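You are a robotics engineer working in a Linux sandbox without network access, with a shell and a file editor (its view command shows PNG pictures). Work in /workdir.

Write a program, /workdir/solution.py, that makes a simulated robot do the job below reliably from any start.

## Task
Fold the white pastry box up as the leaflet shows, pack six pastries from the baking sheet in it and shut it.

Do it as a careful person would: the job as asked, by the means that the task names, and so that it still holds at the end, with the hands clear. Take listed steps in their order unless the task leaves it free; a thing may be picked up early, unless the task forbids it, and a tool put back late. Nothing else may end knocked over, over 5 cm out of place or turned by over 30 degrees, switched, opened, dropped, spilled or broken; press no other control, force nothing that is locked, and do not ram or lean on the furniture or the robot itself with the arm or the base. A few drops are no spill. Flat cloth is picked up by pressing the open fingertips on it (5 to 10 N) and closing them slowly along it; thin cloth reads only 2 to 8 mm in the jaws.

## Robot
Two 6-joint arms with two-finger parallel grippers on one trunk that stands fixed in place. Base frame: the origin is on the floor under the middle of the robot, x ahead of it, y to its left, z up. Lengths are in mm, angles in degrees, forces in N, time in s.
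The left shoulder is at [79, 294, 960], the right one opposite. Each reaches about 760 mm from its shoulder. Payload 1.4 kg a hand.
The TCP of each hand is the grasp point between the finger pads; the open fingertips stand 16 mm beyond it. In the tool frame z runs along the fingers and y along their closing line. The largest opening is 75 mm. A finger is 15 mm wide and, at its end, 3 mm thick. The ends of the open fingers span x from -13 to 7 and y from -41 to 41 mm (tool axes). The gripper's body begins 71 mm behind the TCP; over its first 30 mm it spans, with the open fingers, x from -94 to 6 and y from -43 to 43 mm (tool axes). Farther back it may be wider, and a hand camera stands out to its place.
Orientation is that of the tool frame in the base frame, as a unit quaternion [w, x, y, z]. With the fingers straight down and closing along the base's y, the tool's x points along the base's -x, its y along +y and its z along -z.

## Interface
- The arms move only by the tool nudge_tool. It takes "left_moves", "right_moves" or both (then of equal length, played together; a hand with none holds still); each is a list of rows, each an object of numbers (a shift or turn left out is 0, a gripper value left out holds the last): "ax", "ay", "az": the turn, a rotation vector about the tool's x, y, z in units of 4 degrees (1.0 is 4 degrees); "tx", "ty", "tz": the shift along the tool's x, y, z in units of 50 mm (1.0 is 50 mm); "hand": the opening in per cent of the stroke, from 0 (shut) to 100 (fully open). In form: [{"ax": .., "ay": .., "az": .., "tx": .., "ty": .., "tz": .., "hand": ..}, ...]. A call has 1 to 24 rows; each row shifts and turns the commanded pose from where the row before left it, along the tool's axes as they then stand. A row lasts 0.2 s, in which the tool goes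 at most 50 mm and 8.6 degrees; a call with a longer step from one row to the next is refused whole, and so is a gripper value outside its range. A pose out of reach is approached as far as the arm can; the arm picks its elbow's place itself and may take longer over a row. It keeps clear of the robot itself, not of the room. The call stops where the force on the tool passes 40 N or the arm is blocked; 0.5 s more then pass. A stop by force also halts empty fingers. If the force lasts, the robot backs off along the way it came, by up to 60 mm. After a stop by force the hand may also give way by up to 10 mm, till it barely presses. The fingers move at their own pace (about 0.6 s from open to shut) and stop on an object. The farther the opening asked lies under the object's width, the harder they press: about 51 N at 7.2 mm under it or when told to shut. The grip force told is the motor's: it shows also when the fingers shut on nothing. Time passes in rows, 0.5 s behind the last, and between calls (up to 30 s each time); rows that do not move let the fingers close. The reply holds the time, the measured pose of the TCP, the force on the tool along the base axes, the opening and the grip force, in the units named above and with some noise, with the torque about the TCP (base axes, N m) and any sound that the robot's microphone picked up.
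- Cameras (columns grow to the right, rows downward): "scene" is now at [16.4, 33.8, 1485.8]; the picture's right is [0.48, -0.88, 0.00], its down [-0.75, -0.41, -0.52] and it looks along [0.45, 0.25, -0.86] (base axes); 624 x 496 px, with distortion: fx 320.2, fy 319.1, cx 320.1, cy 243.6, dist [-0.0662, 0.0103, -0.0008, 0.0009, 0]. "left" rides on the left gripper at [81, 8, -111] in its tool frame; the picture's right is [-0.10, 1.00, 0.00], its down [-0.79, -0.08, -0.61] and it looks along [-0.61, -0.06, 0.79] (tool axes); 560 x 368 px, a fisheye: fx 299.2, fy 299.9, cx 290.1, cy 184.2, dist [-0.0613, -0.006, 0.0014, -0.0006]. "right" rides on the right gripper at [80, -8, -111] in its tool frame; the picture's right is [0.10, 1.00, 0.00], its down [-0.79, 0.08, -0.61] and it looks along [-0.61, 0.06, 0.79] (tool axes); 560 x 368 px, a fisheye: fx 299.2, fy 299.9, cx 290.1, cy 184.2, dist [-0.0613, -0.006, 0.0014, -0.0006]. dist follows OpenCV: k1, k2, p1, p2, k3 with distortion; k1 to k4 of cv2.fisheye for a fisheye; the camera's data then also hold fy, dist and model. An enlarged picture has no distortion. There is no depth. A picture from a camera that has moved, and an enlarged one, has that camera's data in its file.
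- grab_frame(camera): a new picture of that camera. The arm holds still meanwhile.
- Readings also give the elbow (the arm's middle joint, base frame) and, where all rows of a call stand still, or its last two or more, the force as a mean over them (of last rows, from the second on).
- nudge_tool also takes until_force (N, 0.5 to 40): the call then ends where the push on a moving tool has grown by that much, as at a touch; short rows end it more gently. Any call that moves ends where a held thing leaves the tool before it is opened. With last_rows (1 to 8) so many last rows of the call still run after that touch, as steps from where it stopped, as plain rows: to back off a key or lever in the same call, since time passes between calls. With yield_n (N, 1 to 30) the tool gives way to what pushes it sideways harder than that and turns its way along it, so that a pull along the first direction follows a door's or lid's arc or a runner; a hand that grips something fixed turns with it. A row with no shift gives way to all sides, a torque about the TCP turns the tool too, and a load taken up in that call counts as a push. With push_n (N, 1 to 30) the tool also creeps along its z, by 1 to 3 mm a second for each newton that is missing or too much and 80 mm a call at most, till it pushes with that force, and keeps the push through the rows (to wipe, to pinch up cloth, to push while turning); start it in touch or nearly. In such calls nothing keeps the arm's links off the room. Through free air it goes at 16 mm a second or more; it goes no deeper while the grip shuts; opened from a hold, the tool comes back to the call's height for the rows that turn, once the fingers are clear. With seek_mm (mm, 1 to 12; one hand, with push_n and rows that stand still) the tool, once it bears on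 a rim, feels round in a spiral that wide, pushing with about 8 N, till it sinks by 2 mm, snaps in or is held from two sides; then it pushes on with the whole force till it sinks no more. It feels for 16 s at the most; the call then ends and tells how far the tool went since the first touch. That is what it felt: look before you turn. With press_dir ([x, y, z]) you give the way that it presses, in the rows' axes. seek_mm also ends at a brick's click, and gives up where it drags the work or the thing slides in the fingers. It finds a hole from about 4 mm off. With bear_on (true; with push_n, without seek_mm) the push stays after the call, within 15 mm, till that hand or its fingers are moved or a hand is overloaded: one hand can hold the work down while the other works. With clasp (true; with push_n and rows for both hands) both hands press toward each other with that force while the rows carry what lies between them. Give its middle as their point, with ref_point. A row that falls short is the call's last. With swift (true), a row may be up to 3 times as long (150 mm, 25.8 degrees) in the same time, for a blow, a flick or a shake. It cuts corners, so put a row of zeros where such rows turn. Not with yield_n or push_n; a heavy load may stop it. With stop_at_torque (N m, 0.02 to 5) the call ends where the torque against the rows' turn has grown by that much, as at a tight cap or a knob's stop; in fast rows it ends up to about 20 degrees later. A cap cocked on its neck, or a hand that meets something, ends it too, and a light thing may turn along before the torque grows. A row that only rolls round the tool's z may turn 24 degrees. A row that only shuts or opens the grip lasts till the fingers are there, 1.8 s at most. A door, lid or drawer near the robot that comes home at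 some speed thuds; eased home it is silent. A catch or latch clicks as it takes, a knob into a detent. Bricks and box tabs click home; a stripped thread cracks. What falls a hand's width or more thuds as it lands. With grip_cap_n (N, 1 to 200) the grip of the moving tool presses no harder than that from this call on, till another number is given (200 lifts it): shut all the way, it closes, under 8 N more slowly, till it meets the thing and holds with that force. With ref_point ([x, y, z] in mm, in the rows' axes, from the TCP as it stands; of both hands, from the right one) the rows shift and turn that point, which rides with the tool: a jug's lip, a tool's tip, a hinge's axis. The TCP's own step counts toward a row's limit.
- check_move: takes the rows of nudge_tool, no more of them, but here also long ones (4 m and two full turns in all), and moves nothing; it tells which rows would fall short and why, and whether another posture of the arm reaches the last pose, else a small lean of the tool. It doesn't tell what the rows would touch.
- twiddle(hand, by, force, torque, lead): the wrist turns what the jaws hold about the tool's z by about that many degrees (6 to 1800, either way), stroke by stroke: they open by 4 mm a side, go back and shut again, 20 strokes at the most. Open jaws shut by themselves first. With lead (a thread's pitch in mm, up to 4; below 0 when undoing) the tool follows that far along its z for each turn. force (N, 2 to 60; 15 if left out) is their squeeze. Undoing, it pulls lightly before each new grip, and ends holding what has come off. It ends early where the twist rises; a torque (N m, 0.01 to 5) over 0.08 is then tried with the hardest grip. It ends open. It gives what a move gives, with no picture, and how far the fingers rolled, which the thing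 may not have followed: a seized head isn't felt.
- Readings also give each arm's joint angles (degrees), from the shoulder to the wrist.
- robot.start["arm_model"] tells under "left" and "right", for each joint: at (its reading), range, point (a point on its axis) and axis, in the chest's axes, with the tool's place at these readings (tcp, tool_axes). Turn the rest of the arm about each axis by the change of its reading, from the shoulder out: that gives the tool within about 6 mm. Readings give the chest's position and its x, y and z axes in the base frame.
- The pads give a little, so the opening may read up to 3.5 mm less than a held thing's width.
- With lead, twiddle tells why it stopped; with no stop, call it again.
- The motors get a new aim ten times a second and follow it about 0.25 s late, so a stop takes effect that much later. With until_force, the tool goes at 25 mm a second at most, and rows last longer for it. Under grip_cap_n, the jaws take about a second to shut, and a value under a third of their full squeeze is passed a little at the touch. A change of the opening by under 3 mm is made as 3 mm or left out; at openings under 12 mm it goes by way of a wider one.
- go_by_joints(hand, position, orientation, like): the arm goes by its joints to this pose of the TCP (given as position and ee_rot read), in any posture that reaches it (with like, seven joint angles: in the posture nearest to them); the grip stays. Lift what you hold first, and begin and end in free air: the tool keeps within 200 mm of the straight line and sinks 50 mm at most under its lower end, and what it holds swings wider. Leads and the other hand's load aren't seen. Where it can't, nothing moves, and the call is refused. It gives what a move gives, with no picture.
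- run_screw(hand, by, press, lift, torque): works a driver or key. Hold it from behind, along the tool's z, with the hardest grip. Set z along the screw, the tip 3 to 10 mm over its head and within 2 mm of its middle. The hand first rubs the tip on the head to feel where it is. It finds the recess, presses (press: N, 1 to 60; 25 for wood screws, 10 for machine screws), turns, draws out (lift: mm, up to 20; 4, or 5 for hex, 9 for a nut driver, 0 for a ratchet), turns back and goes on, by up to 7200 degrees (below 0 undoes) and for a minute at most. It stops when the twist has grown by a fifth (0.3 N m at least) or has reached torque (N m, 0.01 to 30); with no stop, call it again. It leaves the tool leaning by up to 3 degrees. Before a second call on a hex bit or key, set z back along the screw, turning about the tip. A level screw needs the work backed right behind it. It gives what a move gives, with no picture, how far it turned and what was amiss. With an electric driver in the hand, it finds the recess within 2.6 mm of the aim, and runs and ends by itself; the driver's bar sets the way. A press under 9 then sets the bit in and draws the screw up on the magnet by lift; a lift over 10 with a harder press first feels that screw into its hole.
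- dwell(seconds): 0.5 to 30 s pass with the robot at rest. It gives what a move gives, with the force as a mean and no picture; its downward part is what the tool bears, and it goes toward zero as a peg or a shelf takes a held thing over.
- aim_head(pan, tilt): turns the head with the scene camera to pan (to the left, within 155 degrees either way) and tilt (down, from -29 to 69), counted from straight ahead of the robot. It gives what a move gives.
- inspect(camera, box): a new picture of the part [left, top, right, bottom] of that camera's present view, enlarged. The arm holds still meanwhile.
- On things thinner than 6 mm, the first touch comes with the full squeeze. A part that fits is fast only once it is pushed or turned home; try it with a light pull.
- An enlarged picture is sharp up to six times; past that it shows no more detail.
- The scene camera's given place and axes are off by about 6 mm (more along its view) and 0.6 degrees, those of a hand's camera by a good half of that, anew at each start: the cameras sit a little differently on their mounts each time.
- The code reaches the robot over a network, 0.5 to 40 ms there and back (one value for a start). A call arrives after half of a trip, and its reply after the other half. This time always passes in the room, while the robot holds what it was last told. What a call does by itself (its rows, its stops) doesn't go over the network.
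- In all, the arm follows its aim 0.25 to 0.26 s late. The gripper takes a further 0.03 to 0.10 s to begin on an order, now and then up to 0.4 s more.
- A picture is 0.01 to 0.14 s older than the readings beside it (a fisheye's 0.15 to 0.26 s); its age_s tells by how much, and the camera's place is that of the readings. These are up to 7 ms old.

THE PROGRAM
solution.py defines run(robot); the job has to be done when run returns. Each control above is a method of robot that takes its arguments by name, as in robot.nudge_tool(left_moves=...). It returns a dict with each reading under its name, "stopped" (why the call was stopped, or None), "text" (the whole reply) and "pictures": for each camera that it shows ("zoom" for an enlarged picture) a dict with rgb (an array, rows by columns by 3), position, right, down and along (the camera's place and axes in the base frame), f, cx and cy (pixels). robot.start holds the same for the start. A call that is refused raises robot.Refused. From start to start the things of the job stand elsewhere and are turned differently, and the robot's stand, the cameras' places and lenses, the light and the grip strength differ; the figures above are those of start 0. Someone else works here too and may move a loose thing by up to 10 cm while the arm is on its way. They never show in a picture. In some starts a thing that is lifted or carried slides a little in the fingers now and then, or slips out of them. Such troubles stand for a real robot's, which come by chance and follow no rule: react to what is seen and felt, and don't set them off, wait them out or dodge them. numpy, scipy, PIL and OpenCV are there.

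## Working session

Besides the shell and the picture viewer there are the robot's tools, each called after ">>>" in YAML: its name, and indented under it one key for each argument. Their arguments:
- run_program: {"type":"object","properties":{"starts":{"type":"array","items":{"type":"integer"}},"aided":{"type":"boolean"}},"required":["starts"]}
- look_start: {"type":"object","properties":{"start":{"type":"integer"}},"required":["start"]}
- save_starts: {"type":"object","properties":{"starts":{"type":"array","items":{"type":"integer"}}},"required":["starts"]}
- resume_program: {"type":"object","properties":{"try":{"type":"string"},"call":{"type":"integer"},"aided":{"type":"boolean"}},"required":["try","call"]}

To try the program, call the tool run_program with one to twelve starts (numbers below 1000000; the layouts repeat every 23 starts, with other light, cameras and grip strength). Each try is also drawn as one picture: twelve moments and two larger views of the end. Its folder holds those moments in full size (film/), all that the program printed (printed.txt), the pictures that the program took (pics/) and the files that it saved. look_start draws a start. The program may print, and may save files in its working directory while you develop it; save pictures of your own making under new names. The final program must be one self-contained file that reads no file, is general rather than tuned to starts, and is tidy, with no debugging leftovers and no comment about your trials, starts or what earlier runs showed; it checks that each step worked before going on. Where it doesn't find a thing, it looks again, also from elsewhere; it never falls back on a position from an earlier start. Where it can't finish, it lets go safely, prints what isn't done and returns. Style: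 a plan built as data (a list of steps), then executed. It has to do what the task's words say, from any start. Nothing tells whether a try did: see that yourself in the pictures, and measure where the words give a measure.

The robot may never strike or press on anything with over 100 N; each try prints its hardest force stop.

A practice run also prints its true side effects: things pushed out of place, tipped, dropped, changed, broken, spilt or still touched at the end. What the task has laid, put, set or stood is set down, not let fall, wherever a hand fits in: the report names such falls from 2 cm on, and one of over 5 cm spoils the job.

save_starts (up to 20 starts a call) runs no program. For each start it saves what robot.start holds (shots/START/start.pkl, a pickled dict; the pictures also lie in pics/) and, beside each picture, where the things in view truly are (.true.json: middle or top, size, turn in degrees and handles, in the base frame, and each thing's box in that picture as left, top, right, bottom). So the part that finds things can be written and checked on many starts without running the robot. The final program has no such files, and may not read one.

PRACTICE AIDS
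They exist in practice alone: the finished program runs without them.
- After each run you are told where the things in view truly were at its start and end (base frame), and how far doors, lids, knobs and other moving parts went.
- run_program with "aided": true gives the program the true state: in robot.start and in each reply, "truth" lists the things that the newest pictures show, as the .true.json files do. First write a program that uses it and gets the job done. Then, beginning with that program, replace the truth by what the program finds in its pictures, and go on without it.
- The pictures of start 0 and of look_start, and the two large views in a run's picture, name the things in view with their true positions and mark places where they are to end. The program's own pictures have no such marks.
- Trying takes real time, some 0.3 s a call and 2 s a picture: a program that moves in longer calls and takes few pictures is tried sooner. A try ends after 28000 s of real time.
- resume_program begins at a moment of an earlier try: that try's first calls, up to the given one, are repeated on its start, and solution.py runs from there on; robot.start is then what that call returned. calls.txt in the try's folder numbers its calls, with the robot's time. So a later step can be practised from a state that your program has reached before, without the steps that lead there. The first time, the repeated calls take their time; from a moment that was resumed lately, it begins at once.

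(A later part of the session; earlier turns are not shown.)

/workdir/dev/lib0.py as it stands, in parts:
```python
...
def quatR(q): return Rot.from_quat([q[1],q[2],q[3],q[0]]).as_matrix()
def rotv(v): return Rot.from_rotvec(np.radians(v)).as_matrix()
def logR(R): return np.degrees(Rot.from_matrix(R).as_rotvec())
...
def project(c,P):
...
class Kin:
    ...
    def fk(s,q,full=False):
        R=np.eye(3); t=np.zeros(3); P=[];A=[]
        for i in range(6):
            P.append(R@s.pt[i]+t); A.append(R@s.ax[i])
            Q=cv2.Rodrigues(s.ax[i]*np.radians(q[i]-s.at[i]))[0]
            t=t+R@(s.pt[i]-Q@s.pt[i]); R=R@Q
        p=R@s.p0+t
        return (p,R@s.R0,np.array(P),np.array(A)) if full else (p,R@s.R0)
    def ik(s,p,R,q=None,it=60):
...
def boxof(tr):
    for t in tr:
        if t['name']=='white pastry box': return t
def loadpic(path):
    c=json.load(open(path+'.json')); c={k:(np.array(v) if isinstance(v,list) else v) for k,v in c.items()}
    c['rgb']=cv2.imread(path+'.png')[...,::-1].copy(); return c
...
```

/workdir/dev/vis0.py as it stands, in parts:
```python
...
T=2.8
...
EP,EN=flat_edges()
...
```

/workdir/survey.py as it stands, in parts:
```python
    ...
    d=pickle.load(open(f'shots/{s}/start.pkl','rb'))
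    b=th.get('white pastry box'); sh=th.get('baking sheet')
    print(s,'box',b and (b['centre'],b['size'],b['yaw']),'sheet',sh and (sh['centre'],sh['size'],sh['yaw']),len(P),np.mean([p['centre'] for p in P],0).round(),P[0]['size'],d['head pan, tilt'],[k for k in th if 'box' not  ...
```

View /tmp/m.png

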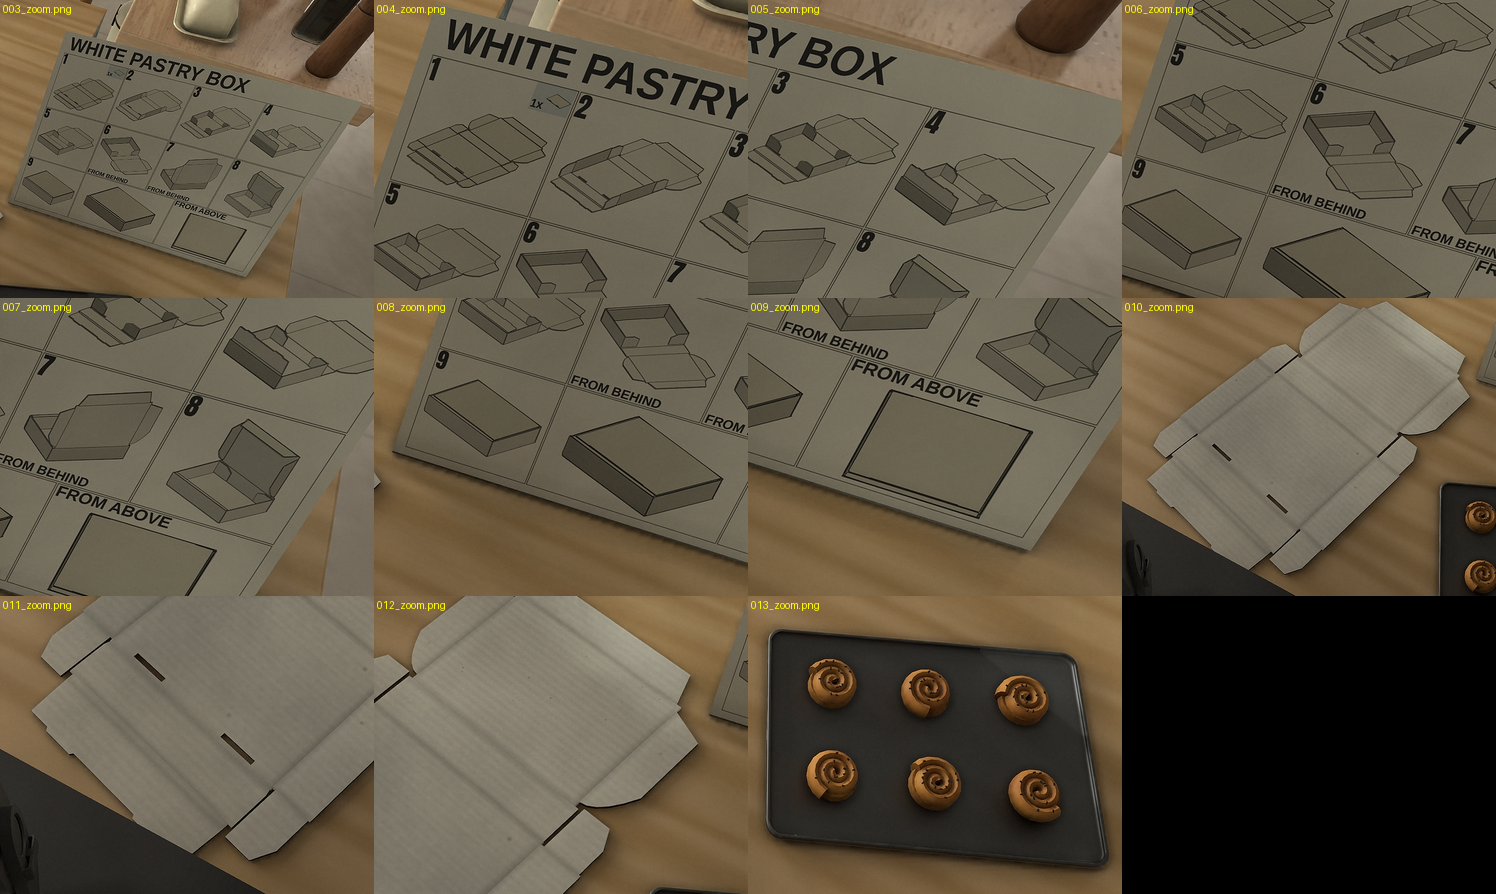

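```bash
cd /workdir/dev; python3 v5.py 2>&1 | tail -60; cat > v7.py <<'E'
from vis0 import *
np.set_printoptions(precision=2)
def grav(p,R,P,A):
    ms=[(1,1.47,(P[1]+P[2])/2),(2,.98,(P[2]+P[3])/2),(3,.47,P[4]),(4,.4,P[5]),(5,.6,p+R@[-44,0,-90]),(5,.1,p+R@[81,0,-111])]
    return np.array([sum(m*9.81e-3*np.cross(c-P[j],[0,0,-1])@A[j] for k,m,c in ms if k>=j) for j in range(6)])
for s in (14,9,20):
    out,st=pickle.load(open(f'../runs/014_start{s}/cal.pkl','rb'))
    K=Kin(st,'left'); E=[];S=[];G=[]; prev=None
    for o in out:
        if o[0]!='left': continue
        h,c,r,cmd=o
        q=np.array(r[h+'_joint angles'])[[0,1,3,4,5,6]]; q,_=K.ik(np.array(r[h+'_position']),quatR(r[h+'_ee_rot']),q); qc,_=K.ik(*cmd,q)
        if prev is not None:
            pb=cmd[0]+(prev[0]-cmd[0])*.1; Rb=cmd[1]@rotv(logR(cmd[1].T@prev[1])*.1); qb,_=K.ik(pb,Rb,qc)
            E.append(qc-q);S.append(qc-qb);G.append(grav(*K.fk(q,True)))
        prev=cmd
    E,S,G=map(np.array,(E,S,G))
    for j in range(6):
        ok=abs(S[:,j])>.15
        X=np.c_[np.sign(S[ok,j]),G[ok,j],np.sign(S[ok,j])*abs(G[ok,j])]; x=np.linalg.lstsq(X,E[ok,j],rcond=None)[0]
        print(s,j,ok.sum(),x,'res',(E[ok,j]-X@x).std().round(2),'pos',np.sort(E[ok&(S[:,j]>0),j]).round(1),'neg',np.sort(E[ok&(S[:,j]<0),j]).round(1))
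E
python3 v7.py
```

```text
14 offs 50 chi 3.62 4.59 tip rms [1.41 1.52 1.04]
14 offs+flex 50 chi 2.73 3.23 tip rms [0.77 1.44 1.02]
14 o+f+bl 50 chi 2.43 3.09 tip rms [0.74 1.43 1.  ]
14 o+f+bl+dir 50 chi 1.91 2.36 tip rms [0.65 1.24 1.  ]
[[-0.44  1.16 -1.45  3.38 -0.3  -1.1 ]
 [ 0.   -0.06  0.08  0.73 -0.41 -1.35]
 [ 0.    1.16 -1.45  0.07 -0.06 -0.05]
 [-0.2  -0.03  0.07  0.09  0.   -0.03]
 [ 1.33  0.49 -0.47 -0.43 -0.04  0.02]]
[[-1.24  0.18  0.08  0.9  -0.37  1.02]
 [ 0.    0.01 -0.08  0.81 -0.88 -0.02]
 [-0.    0.18  0.08  0.16  0.19  0.19]
 [ 0.03  0.18 -0.08  0.9  -0.37  0.1 ]
 [-4.19  0.61  0.76 -0.02  0.05  0.07]] [4.02 0.54 0.11]
9 offs 51 chi 2.38 2.74 tip rms [1.06 1.13 0.86]
9 offs+flex 51 chi 1.56 2.08 tip rms [0.78 1.08 0.84]
9 o+f+bl 51 chi 1.37 1.93 tip rms [0.73 1.07 0.87]
9 o+f+bl+dir 51 chi 1.23 1.78 tip rms [0.7  1.01 0.88]
[[-0.32 -0.25 -0.11 -0.43 -0.91 -1.51]
 [-0.    0.02  0.18  0.31  0.3  -0.46]
 [-0.   -0.25 -0.11  0.07  0.01 -0.02]
 [-0.08 -0.02  0.02  0.03  0.01 -0.02]
 [ 4.4   2.17 -0.67 -0.19 -0.39  0.03]]
[[-0.73 -0.15  0.04  1.45 -1.11 -0.24]
 [ 0.    0.07 -0.    0.33  0.3  -1.38]
 [ 0.   -0.15  0.04  0.36 -0.01  0.18]
 [-0.73 -0.15 -0.04 -0.19 -0.03  0.  ]
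 [-4.52 -3.36  1.11  0.09  0.41  0.1 ]] [2.24 0.89 0.79]
20 offs 49 chi 2.93 3.36 tip rms [1.4  1.24 1.06]
20 offs+flex 49 chi 2.01 2.58 tip rms [1.1  1.2  1.06]
20 o+f+bl 49 chi 2.08 2.53 tip rms [1.1  1.2  1.05]
20 o+f+bl+dir 49 chi 1.65 2.28 tip rms [1.09 1.04 1.06]
[[-0.53 -0.95  0.5  -2.98 -1.78  1.47]
 [-0.    0.08  0.27 -0.31  0.63  0.77]
 [-0.   -0.95  0.5   0.11  0.01  0.03]
 [-0.12 -0.01 -0.02 -0.03  0.01  0.04]
 [-4.66  1.01  2.19  0.14 -0.08 -0.12]]
[[-0.4   0.07  0.24 -0.07  0.7   3.25]
 [-0.    0.01 -0.1   0.72 -0.24 -0.31]
 [ 0.    0.07  0.24  1.08  0.07  0.16]
 [-0.4   0.07 -0.24 -0.07  0.7   0.07]
 [-0.51  0.6  -3.18  0.03 -0.29  0.1 ]] [-0.49  2.22  0.83]
[ 0.    9.11  4.87  0.37  0.08 -0.02] [0.   1.47 0.42 0.33 0.2  0.04]
14 0 23 [0.2 0.  0. ] res 0.12 pos [0.  0.  0.1 0.2 0.2 0.2 0.2 0.3 0.3 0.4 0.5] neg [-0.3 -0.3 -0.3 -0.2 -0.2 -0.2 -0.2 -0.1 -0.1 -0.1 -0.1 -0.1]
14 1 24 [-0.04 -0.    0.05] res 0.25 pos [0.1 0.1 0.2 0.3 0.4 0.4 0.5 0.5 0.6 0.7 0.7 1.2] neg [-0.8 -0.8 -0.7 -0.6 -0.6 -0.5 -0.5 -0.4 -0.3 -0.3 -0.2 -0.1]
14 2 25 [-0.28 -0.01  0.17] res 0.41 pos [0.  0.2 0.2 0.3 0.3 0.4 0.5 0.6 0.7 0.8 0.8 0.9 0.9] neg [-1.9 -0.9 -0.8 -0.7 -0.7 -0.6 -0.6 -0.6 -0.5 -0.4  0.   0.3]
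14 3 24 [0.34 0.34 0.63] res 0.3 pos [-0.  -0.   0.3  0.3  0.4  0.4  0.6  0.6  0.7  0.8  1.   1.2] neg [-0.8 -0.7 -0.6 -0.6 -0.5 -0.5 -0.5 -0.4 -0.3 -0.2 -0.1  0.2]
14 4 23 [0.2  0.55 1.09] res 0.11 pos [0.2 0.2 0.4 0.4 0.4 0.5 0.5 0.5 0.5 0.6 0.7] neg [-0.4 -0.4 -0.4 -0.3 -0.3 -0.2 -0.2 -0.2 -0.1 -0.1 -0.1 -0.1]
14 5 25 [ 0.34  2.09 -1.65] res 0.15 pos [0.1 0.2 0.2 0.2 0.2 0.2 0.3 0.3 0.3 0.4 0.4 0.4 0.5 0.5] neg [-0.7 -0.4 -0.4 -0.3 -0.3 -0.2 -0.2 -0.2 -0.2 -0.1  0.2]
9 0 24 [0.23 0.   0.  ] res 0.16 pos [0.1 0.1 0.2 0.2 0.3 0.4 0.4 0.4 0.4 0.5 0.5 0.7] neg [-0.5 -0.3 -0.2 -0.1 -0.1 -0.1 -0.  -0.  -0.   0.   0.   0. ]
9 1 22 [ 0.38 -0.01  0.01] res 0.22 pos [-0.2  0.2  0.2  0.3  0.3  0.3  0.4  0.5  0.6  0.6  0.7  0.7  0.8] neg [-0.9 -0.7 -0.6 -0.6 -0.6 -0.6 -0.5 -0.5 -0.3]
9 2 24 [0.2  0.02 0.05] res 0.37 pos [0.  0.1 0.3 0.3 0.5 0.5 0.6 0.6 0.7 0.7 0.8 0.9 1. ] neg [-1.3 -0.8 -0.6 -0.6 -0.5 -0.4 -0.4 -0.1 -0.   0.2  0.5]
9 3 24 [ 0.18 -0.45  0.37] res 0.27 pos [-0.5 -0.1 -0.   0.   0.2  0.2  0.2  0.2  0.3  0.4  0.4  0.5  0.8] neg [-0.9 -0.9 -0.8 -0.7 -0.7 -0.5 -0.4 -0.3 -0.2 -0.1  0. ]
9 4 24 [ 0.31  0.23 -0.09] res 0.2 pos [0.3 0.4 0.4 0.4 0.4 0.4 0.4 0.5 0.5 0.7 1.1] neg [-0.4 -0.2 -0.2 -0.2 -0.1 -0.  -0.  -0.   0.   0.1  0.1  0.1  0.1]
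9 5 25 [ 0.41  2.83 -2.09] res 0.13 pos [0.1 0.2 0.2 0.3 0.3 0.3 0.3 0.4 0.4 0.4 0.5 0.5 0.5 0.5 0.5] neg [-0.7 -0.6 -0.5 -0.4 -0.4 -0.4 -0.3 -0.1  0.   0. ]
20 0 22 [0.17 0.   0.  ] res 0.17 pos [-0.1  0.   0.   0.1  0.1  0.1  0.2  0.2  0.3  0.3  0.5] neg [-0.4 -0.4 -0.3 -0.3 -0.3 -0.2 -0.2 -0.2 -0.   0.1  0.3]
20 1 24 [ 0.28 -0.01  0.01] res 0.21 pos [-0.1  0.   0.   0.1  0.2  0.2  0.3  0.3  0.3  0.4  0.4  0.7  0.8] neg [-0.6 -0.6 -0.6 -0.6 -0.5 -0.5 -0.5 -0.4 -0.4 -0.3 -0.3]
20 2 23 [ 0.45  0.01 -0.03] res 0.3 pos [-0.2  0.2  0.2  0.2  0.2  0.3  0.4  0.5  0.5  0.5  0.6  0.9] neg [-1.1 -0.4 -0.4 -0.4 -0.3 -0.1 -0.1 -0.  -0.   0.   0.3]
20 3 22 [ 0.11 -0.4   0.08] res 0.21 pos [-0.2 -0.1 -0.1 -0.   0.   0.   0.   0.1  0.1  0.1  0.1  0.2  0.3  0.8] neg [-0.7 -0.6 -0.6 -0.4 -0.3 -0.3 -0.2 -0.2]
20 4 24 [ 0.29 -0.2  -0.28] res 0.19 pos [-0.   0.   0.   0.1  0.1  0.1  0.1  0.2  0.3  0.4  0.4] neg [-0.7 -0.6 -0.5 -0.5 -0.4 -0.4 -0.4 -0.3 -0.3 -0.3 -0.2 -0.1  0.2]
20 5 24 [ 0.22 -1.59  2.02] res 0.19 pos [-0.   0.   0.1  0.3  0.3  0.3  0.4  0.4  0.4  0.5  0.6  0.7] neg [-0.6 -0.5 -0.4 -0.3 -0.3 -0.3 -0.2 -0.1 -0.1 -0.1  0.   0.1]
```

```bash
cd /workdir/dev; cat ../runs/013_start14/calls.txt | head -8; ls ../runs/013_start14; cat > v8.py <<'E'
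from vis0 import *
ims=[]
for s in range(23):
    c=loadpic(f'../shots/{s}/pics/000_scene')
    ys=np.arange(750,-550,-4.); xs=np.arange(900,50,-4.)
    Y,X=np.meshgrid(ys,xs); P=np.stack([X.ravel(),Y.ravel(),0*X.ravel()+740],-1)
    uv=project(c,P).astype(np.float32).reshape(*X.shape,2)
    im=cv2.remap(c['rgb'],uv[...,0],uv[...,1],cv2.INTER_LINEAR)
    im=np.clip(im*(150/np.percentile(im,80)),0,255).astype(np.uint8)
    px=lambda p:np.round(np.stack([(750-p[...,1])/4,(900-p[...,0])/4],-1)).astype(np.int32)
    for t in json.load(open(f'../shots/{s}/pics/000_scene.true.json'))['things']:
        if t['name']=='white pastry box':
            B=rotv([0,0,t['yaw']])
            for p in px(EP@B.T+t['centre']): cv2.circle(im,tuple(p),0,(255,0,0))
        if t['name']=='baking sheet':
            B=rotv([0,0,t['yaw']]); cv2.polylines(im,[px(np.array([[130,90,0],[-130,90,0],[-130,-90,0],[130,-90,0]])@B.T+t['centre'])],True,(0,255,255))
    for x in(200,400,600):
        for y in(-400,-200,0,200,400,600): cv2.circle(im,tuple(px(np.array([x,y]))),1,(0,255,0) if y else (255,255,0),-1)
    cv2.putText(im,str(s),(3,14),0,.5,(255,255,0)); ims.append(im)
ims+= [0*ims[0]]*2
W=np.vstack([np.hstack(ims[i:i+5]) for i in range(0,25,5)]); cv2.imwrite('/tmp/m.png',W[...,::-1]); print(W.shape)
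E
python3 v8.py
```

```text
1 2.2 s nudge_tool
2 4.3 s nudge_tool
3 6.6 s nudge_tool
4 7.8 s nudge_tool
5 8.7 s nudge_tool
6 9.6 s nudge_tool
7 9.7 s inspect
8 10.8 s nudge_tool
calls.txt
film
film.png
log.txt
pics
printed.txt
rec.pkl
solution.py
(1065, 1625, 3)
```

View /tmp/m.png

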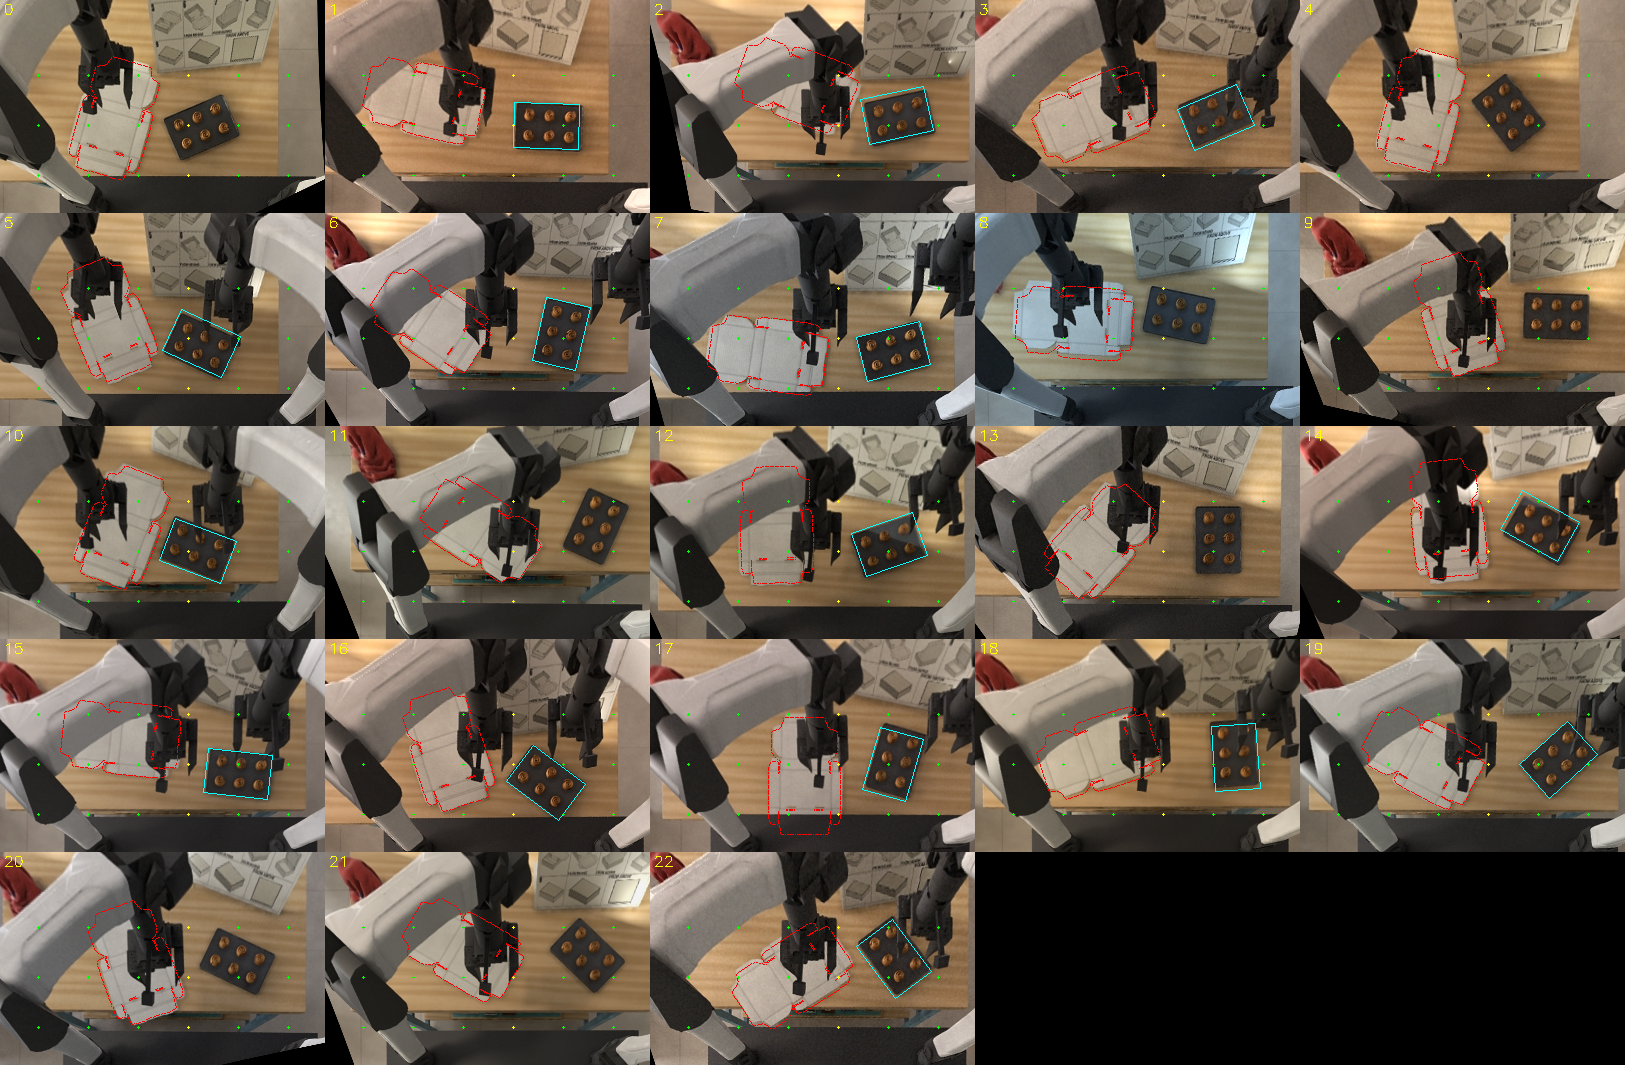

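```bash
mkdir -p /workdir/src; cd /workdir/src; cat > a_base.py <<'E'
"""Fold the white pastry box up, pack six pastries in it and shut it.

Lengths are in mm, angles in degrees, forces in N. The box frame has u toward the box's right side,
v toward its lid and w up from the table, with the origin under the middle of its base.
"""
from dataclasses import dataclass, field, replace

import cv2
import numpy as np
from scipy.optimize import least_squares
from scipy.spatial.transform import Rotation

X, Y, Z = np.eye(3)


class Failed(Exception):
    """A step cannot be done or did not work."""


def vec(*values):
    return np.array(values, float)


def unit(a):
    return a / np.linalg.norm(a, axis=-1, keepdims=True)


def turn(rotvec):
    return cv2.Rodrigues(np.radians(np.asarray(rotvec, float)))[0]


def turn_of(matrix):
    return np.degrees(Rotation.from_matrix(matrix).as_rotvec())


def wrap(angle):
    return (angle + 180) % 360 - 180


def cross(a, b):
    a, b = np.asarray(a), np.asarray(b)
    return a[..., [1, 2, 0]] * b[..., [2, 0, 1]] - a[..., [2, 0, 1]] * b[..., [1, 2, 0]]


def downward(heading=0.0, pitch=0.0, lean=0.0):
    """Tool axes: fingers down, closing across the heading, pointing ahead by pitch and to the left by lean."""
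    return turn(Z * heading) @ turn(X * lean) @ turn(-Y * pitch) @ np.diag([-1.0, 1.0, -1.0])

E
cat > b_arm.py <<'E'

# ---------------------------------------------------------------- arms

JOINTS = [0, 1, 3, 4, 5, 6]
STIFFNESS = np.radians([80, 80, 80, 10, 10, 10])     # N m per degree
DEAD_BAND = vec(0.2, 0.45, 0.5, 0.42, 0.3, 0.32)     # what friction keeps a joint short of its aim
FLEX = 0.08 / STIFFNESS                              # give that the motors' readings do not show
TORQUE_NOISE = vec(0.7, 1, 1, 0.1, 0.1, 0.1)
STROKE = 75.0
TIP = vec(0, 0, 16)


@dataclass
class Aim:
    """The tool's point `at` lies on `point`, and there it pushes on the world with `force`."""
    point: np.ndarray
    axes: np.ndarray
    gap: float = None
    at: np.ndarray = field(default_factory=TIP.copy)
    force: np.ndarray = field(default_factory=lambda: np.zeros(3))

    def about(self, at):
        """The same pose, told by another point of the tool."""
        return replace(self, point=self.point + self.axes @ (at - self.at), at=at)

    def shifted(self, shift, **changes):
        return replace(self, point=self.point + shift, **changes)

    def tcp(self):
        return self.point - self.axes @ self.at

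    def toward(self, other, share):
        def mix(a, b):
            return a + (b - a) * share
        axes = turn(turn_of(other.axes @ self.axes.T) * share) @ self.axes
        return Aim(mix(self.point, other.point), axes, mix(self.gap, other.gap), mix(self.at, other.at),
                   mix(self.force, other.force))


class Arm:
    """Kinematics of one arm, its measured errors, and what it was last told."""

    def __init__(self, start, name):
        model = start["arm_model"][name]
        chest, origin = np.array(start["chest axes"]).T, np.array(start["chest position"])
        self.name = name
        self.side = 1 if name == "left" else -1
        self.home = np.array(model["at"], float)[JOINTS]
        self.range = np.array(model["range"], float)[JOINTS]
        self.points = np.array(model["point"])[JOINTS] @ chest.T + origin
        self.spins = unit(np.array(model["axis"])[JOINTS] @ chest.T)
        self.home_tcp = chest @ np.array(model["tcp"]) + origin
        self.home_axes = Rotation.from_matrix(chest @ np.array(model["tool_axes"]).T).as_matrix()
        self.offset = np.zeros(6)
        self.mount = np.zeros(6)
        self.read(start)
        self.adopt()

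    def chain(self, q):
        """TCP, tool axes, and each joint's place and axis."""
        axes, shift, points, spins = np.eye(3), np.zeros(3), [], []
        for point, spin, angle in zip(self.points, self.spins, q - self.home):
            points.append(axes @ point + shift)
            spins.append(axes @ spin)
            step = turn(spin * angle)
            shift = shift + axes @ (point - step @ point)
            axes = axes @ step
        return axes @ self.home_tcp + shift, axes @ self.home_axes, np.array(points), np.array(spins)

    def solve(self, tcp, axes, q, margin=0.0):
        """Joint angles near q that give the pose with that margin to the joints' ends, or None."""
        low, high = self.range[:, 0] + margin, self.range[:, 1] - margin
        for _ in range(40):
            place, frame, points, spins = self.chain(q)
            error = np.r_[tcp - place, 200 * np.radians(turn_of(axes @ frame.T))]
            if np.linalg.norm(error) < 0.03:
                return q
            jacobian = np.vstack([cross(spins, place - points).T, 200 * spins.T])
            step = np.degrees(np.linalg.solve(jacobian.T @ jacobian + 30 * np.eye(6), jacobian.T @ error))
            after = np.clip(q + step * min(1.0, 20 / np.abs(step).max()), low, high)
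            if np.abs(after - q).max() < 1e-4:
                break
            q = after
        return None

    def levers(self, q, at):
        """Joint torques (N m) for each newton at the tool's point `at`."""
        tcp, axes, points, spins = self.chain(q)
        return cross(spins, tcp + axes @ at - points) / 1000

    def sag(self, q):
        tcp, axes, points, spins = self.chain(q)
        masses = [(1, 1.47, (points[1] + points[2]) / 2), (2, 0.98, (points[2] + points[3]) / 2),
                  (3, 0.47, points[4]), (4, 0.4, points[5]), (5, 0.7, tcp + axes @ vec(-26, 0, -93))]
        torque = np.zeros(6)
        for last, mass, centre in masses:
            torque[:last + 1] -= 9.81e-3 * mass * cross(spins, centre - points)[:last + 1, 2]
        return FLEX * torque

    def read(self, reply):
        w, x, y, z = reply[self.name + "_ee_rot"]
        self.read_pose = np.array(reply[self.name + "_position"], float), Rotation.from_quat([x, y, z, w]).as_matrix()
        q = np.array(reply[self.name + "_joint angles"], float)[JOINTS]
        exact = self.solve(*self.read_pose, q, -5)
        self.q = q if exact is None else exact
        self.gap = float(reply[self.name + "_finger_gap"])

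    def adopt(self):
        """Take the pose as read for the commanded one."""
        self.told = self.q.copy()
        self.wanted = self.q.copy()
        self.slack = np.zeros(6)
        self.aim = Aim(*self.pose(), self.gap)

    def load(self):
        """Joint torques with which the arm presses on something."""
        return STIFFNESS * (self.told - self.slack - self.q)

    def true_angles(self):
        return self.q + self.offset + self.sag(self.q) - FLEX * self.load()

    def pose(self, at=TIP):
        """Where the tool's point `at` truly is, and the tool's axes."""
        tcp, axes = self.chain(self.true_angles())[:2]
        return tcp + axes @ at, axes

    def push(self, at=None):
        """The force that the tool puts on the world, reckoned from how far the joints trail."""
        levers = self.levers(self.q, self.aim.at if at is None else at)
        return np.linalg.lstsq(levers / TORQUE_NOISE[:, None], self.load() / TORQUE_NOISE, rcond=None)[0]

    def angles_for(self, aim, near=None, margin=4.0):
        """The readings at which the tool is truly at the aim, and the torques for its force; None out of reach."""
        q = self.solve(aim.tcp(), aim.axes, (self.wanted if near is None else near) + self.offset, 1.0)
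        if q is None:
            return None
        torque = self.levers(q, aim.at) @ aim.force
        q = q - self.offset - self.sag(q) + FLEX * torque
        for angles in (q, q + torque / STIFFNESS):
            if np.any(angles < self.range[:, 0] + margin) or np.any(angles > self.range[:, 1] - margin):
                return None
        return q, torque

    def row_to(self, told, gap):
        (tcp, axes), (new_tcp, new_axes) = self.chain(self.told)[:2], self.chain(told)[:2]
        values = np.r_[axes.T @ (new_tcp - tcp) / 50, turn_of(axes.T @ new_axes) / 4]
        self.told = told
        row = dict(zip(("tx", "ty", "tz", "ax", "ay", "az"), map(float, values)))
        row["hand"] = float(np.clip(100 * gap / STROKE, 0, 100))
        return row

    def steps_to(self, aim, pace):
        """Number of rows from the last aim to this one."""
        shift = np.linalg.norm(aim.tcp() - self.aim.tcp()) + 2.5 * np.linalg.norm(aim.force - self.aim.force)
        angle = np.linalg.norm(turn_of(aim.axes @ self.aim.axes.T)) + 0.9 * np.linalg.norm(aim.force - self.aim.force)
        return int(np.ceil(max(shift / pace, angle / min(7.0, 0.5 * pace), 1)))

    def rows_to(self, aim, count):
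        """Rows to the aim, with what friction and the wanted force take added to the command."""
        start = self.aim if np.any(self.aim.force) or np.any(aim.force) and False else self.aim
        if abs(start.at[1] - aim.at[1]) > abs(start.gap - aim.gap) / 2 + 1 or np.any(start.at[::2] != aim.at[::2]):
            start = start.about(aim.at)
        rows = []
        for share in np.arange(1, count + 1) / count:
            between = start.toward(aim, share)
            found = self.angles_for(between)
            if found is None:
                raise Failed(f"the {self.name} hand cannot reach {between.point.round()}")
            q, torque = found
            self.slack = np.clip(self.slack + 4 * (q - self.wanted), -DEAD_BAND, DEAD_BAND)
            self.wanted = q
            rows.append(self.row_to(q + torque / STIFFNESS + self.slack, between.gap))
        self.aim = aim
        return rows

    def trim_row(self):
        """A row that takes out what the joints have stayed short of a pose in free air."""
        miss = self.wanted - self.q
        moving = np.abs(miss) > 0.25 * DEAD_BAND
        same_way = np.sign(miss) == np.sign(self.told - self.q)
        lead = np.where(same_way, np.maximum(np.abs(self.told - self.q), 0.7 * DEAD_BAND), DEAD_BAND)
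        self.slack = np.where(moving, np.sign(miss) * np.minimum(lead, 3 * DEAD_BAND), self.told - self.wanted)
        return self.row_to(self.wanted + self.slack, self.aim.gap)

    def miss(self):
        return self.pose(self.aim.at)[0] - self.aim.point


class Body:
    """Both arms and the cameras."""

    def __init__(self, robot):
        self.robot = robot
        self.left, self.right = Arm(robot.start, "left"), Arm(robot.start, "right")
        self.arms = (self.left, self.right)
        self.reply = robot.start

    def other(self, arm):
        return self.right if arm is self.left else self.left

    def take(self, reply):
        self.reply = reply
        for arm in self.arms:
            arm.read(reply)

    def play(self, rows, **options):
        for first in range(0, max(map(len, rows.values())), 24):
            moves = {arm.name + "_moves": part[first:first + 24] for arm, part in rows.items()}
            self.take(self.robot.nudge_tool(**moves, **options))
            if self.reply["stopped"] or "short" in self.reply["text"]:
                for arm in rows:
                    arm.adopt()
                raise Failed(f"a move was stopped: {self.reply['stopped'] or self.reply['text']}")

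    def move(self, paths, pace=35.0, rest=0, **options):
        """Lead each arm through its list of aims; the lists' items are reached together."""
        saved = {arm: dict(vars(arm)) for arm in paths}
        rows = {arm: [] for arm in paths}
        try:
            for index in range(max(map(len, paths.values()))):
                aims = {arm: path[min(index, len(path) - 1)] for arm, path in paths.items()}
                aims = {arm: aim if aim.gap is not None else replace(aim, gap=arm.aim.gap) for arm, aim in aims.items()}
                count = max(arm.steps_to(aim, pace) for arm, aim in aims.items())
                for arm, aim in aims.items():
                    rows[arm] += arm.rows_to(aim, count)
        except Failed:
            for arm, state in saved.items():
                vars(arm).update(state)
            raise
        self.play({arm: part + [{"hand": part[-1]["hand"]}] * rest for arm, part in rows.items()}, **options)

    def go(self, arm, *aims, **options):
        self.move({arm: list(aims)}, **options)

    def settle(self, arm, within=0.8, tries=3):
        for _ in range(tries):
            if np.linalg.norm(arm.miss()) < within:
                break
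            self.play({arm: [arm.trim_row()]})

E
cd ../dev; grep -n "short" -r ../runs/005*/ --include=*.txt | head -5; python3 - <<'E'
import pickle
s=pickle.load(open('/workdir/shots/14/start.pkl','rb')); print(s.keys()); print(s['text'][:1500]); print({k:(v if k!='rgb' else v.shape) for k,v in s['pictures']['left'].items()})
E
```

```text
dict_keys(['stopped', 'text', 'time_s', 'left_position', 'left_ee_rot', 'left_contact_force', 'left_wrist_torque', 'left_finger_gap', 'left_gripper_force', 'left_joint angles', 'left_elbow', 'right_position', 'right_ee_rot', 'right_contact_force', 'right_wrist_torque', 'right_finger_gap', 'right_gripper_force', 'right_joint angles', 'right_elbow', 'chest position', 'chest axes', 'head pan, tilt', 'pictures', 'arm_model'])
time_s: 0.0
left_position: [260.7, 80.7, 998.6]
left_ee_rot: [0.0, 0.002, 1.0, -0.004]
left_contact_force: [-0.2, 0.4, 0.0]
left_wrist_torque: [-0.01, 0.05, 0.02]
left_finger_gap: 75.0
left_gripper_force: 0.0
left_joint angles: [41.7, 12.2, 0.0, 86.8, 80.7, 89.7, 41.5]
left_elbow: [117.1, 249.1, 1218.2]
right_position: [327.9, -219.3, 1001.8]
right_ee_rot: [0.001, -0.001, 1.0, 0.003]
right_contact_force: [0.4, 0.8, 0.3]
right_wrist_torque: [-0.01, -0.02, -0.02]
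right_finger_gap: 75.0
right_gripper_force: 0.1
right_joint angles: [14.4, 11.0, 0.0, 87.5, 81.3, 89.7, 14.3]
right_elbow: [128.0, -281.9, 1219.1]
chest position: [-0.0, 0.1, 960.2]
chest axes: [[1.0, -0.0002, 0.0], [0.0002, 1.0, 0.0], [0.0, 0.0, 1.0]]
head pan, tilt: [-3.0, 57.6]
{'position': array([ 179.7,   89.2, 1109.7]), 'right': array([ 0.1006,  0.9949, -0.0088]), 'down': array([ 0.7861, -0.074 ,  0.6137]), 'along': array([ 0.61  , -0.0687, -0.7895]), 'f': 299.2, 'cx': 290.1, 'cy': 184.2, 'fy': 299.9, 'dist': array([-0.0613, -0.006 ,  0.0014, -0.0006]), 'model': 'fisheye', 'age_s': 0.219, 'rgb': (368, 560, 3)}
```

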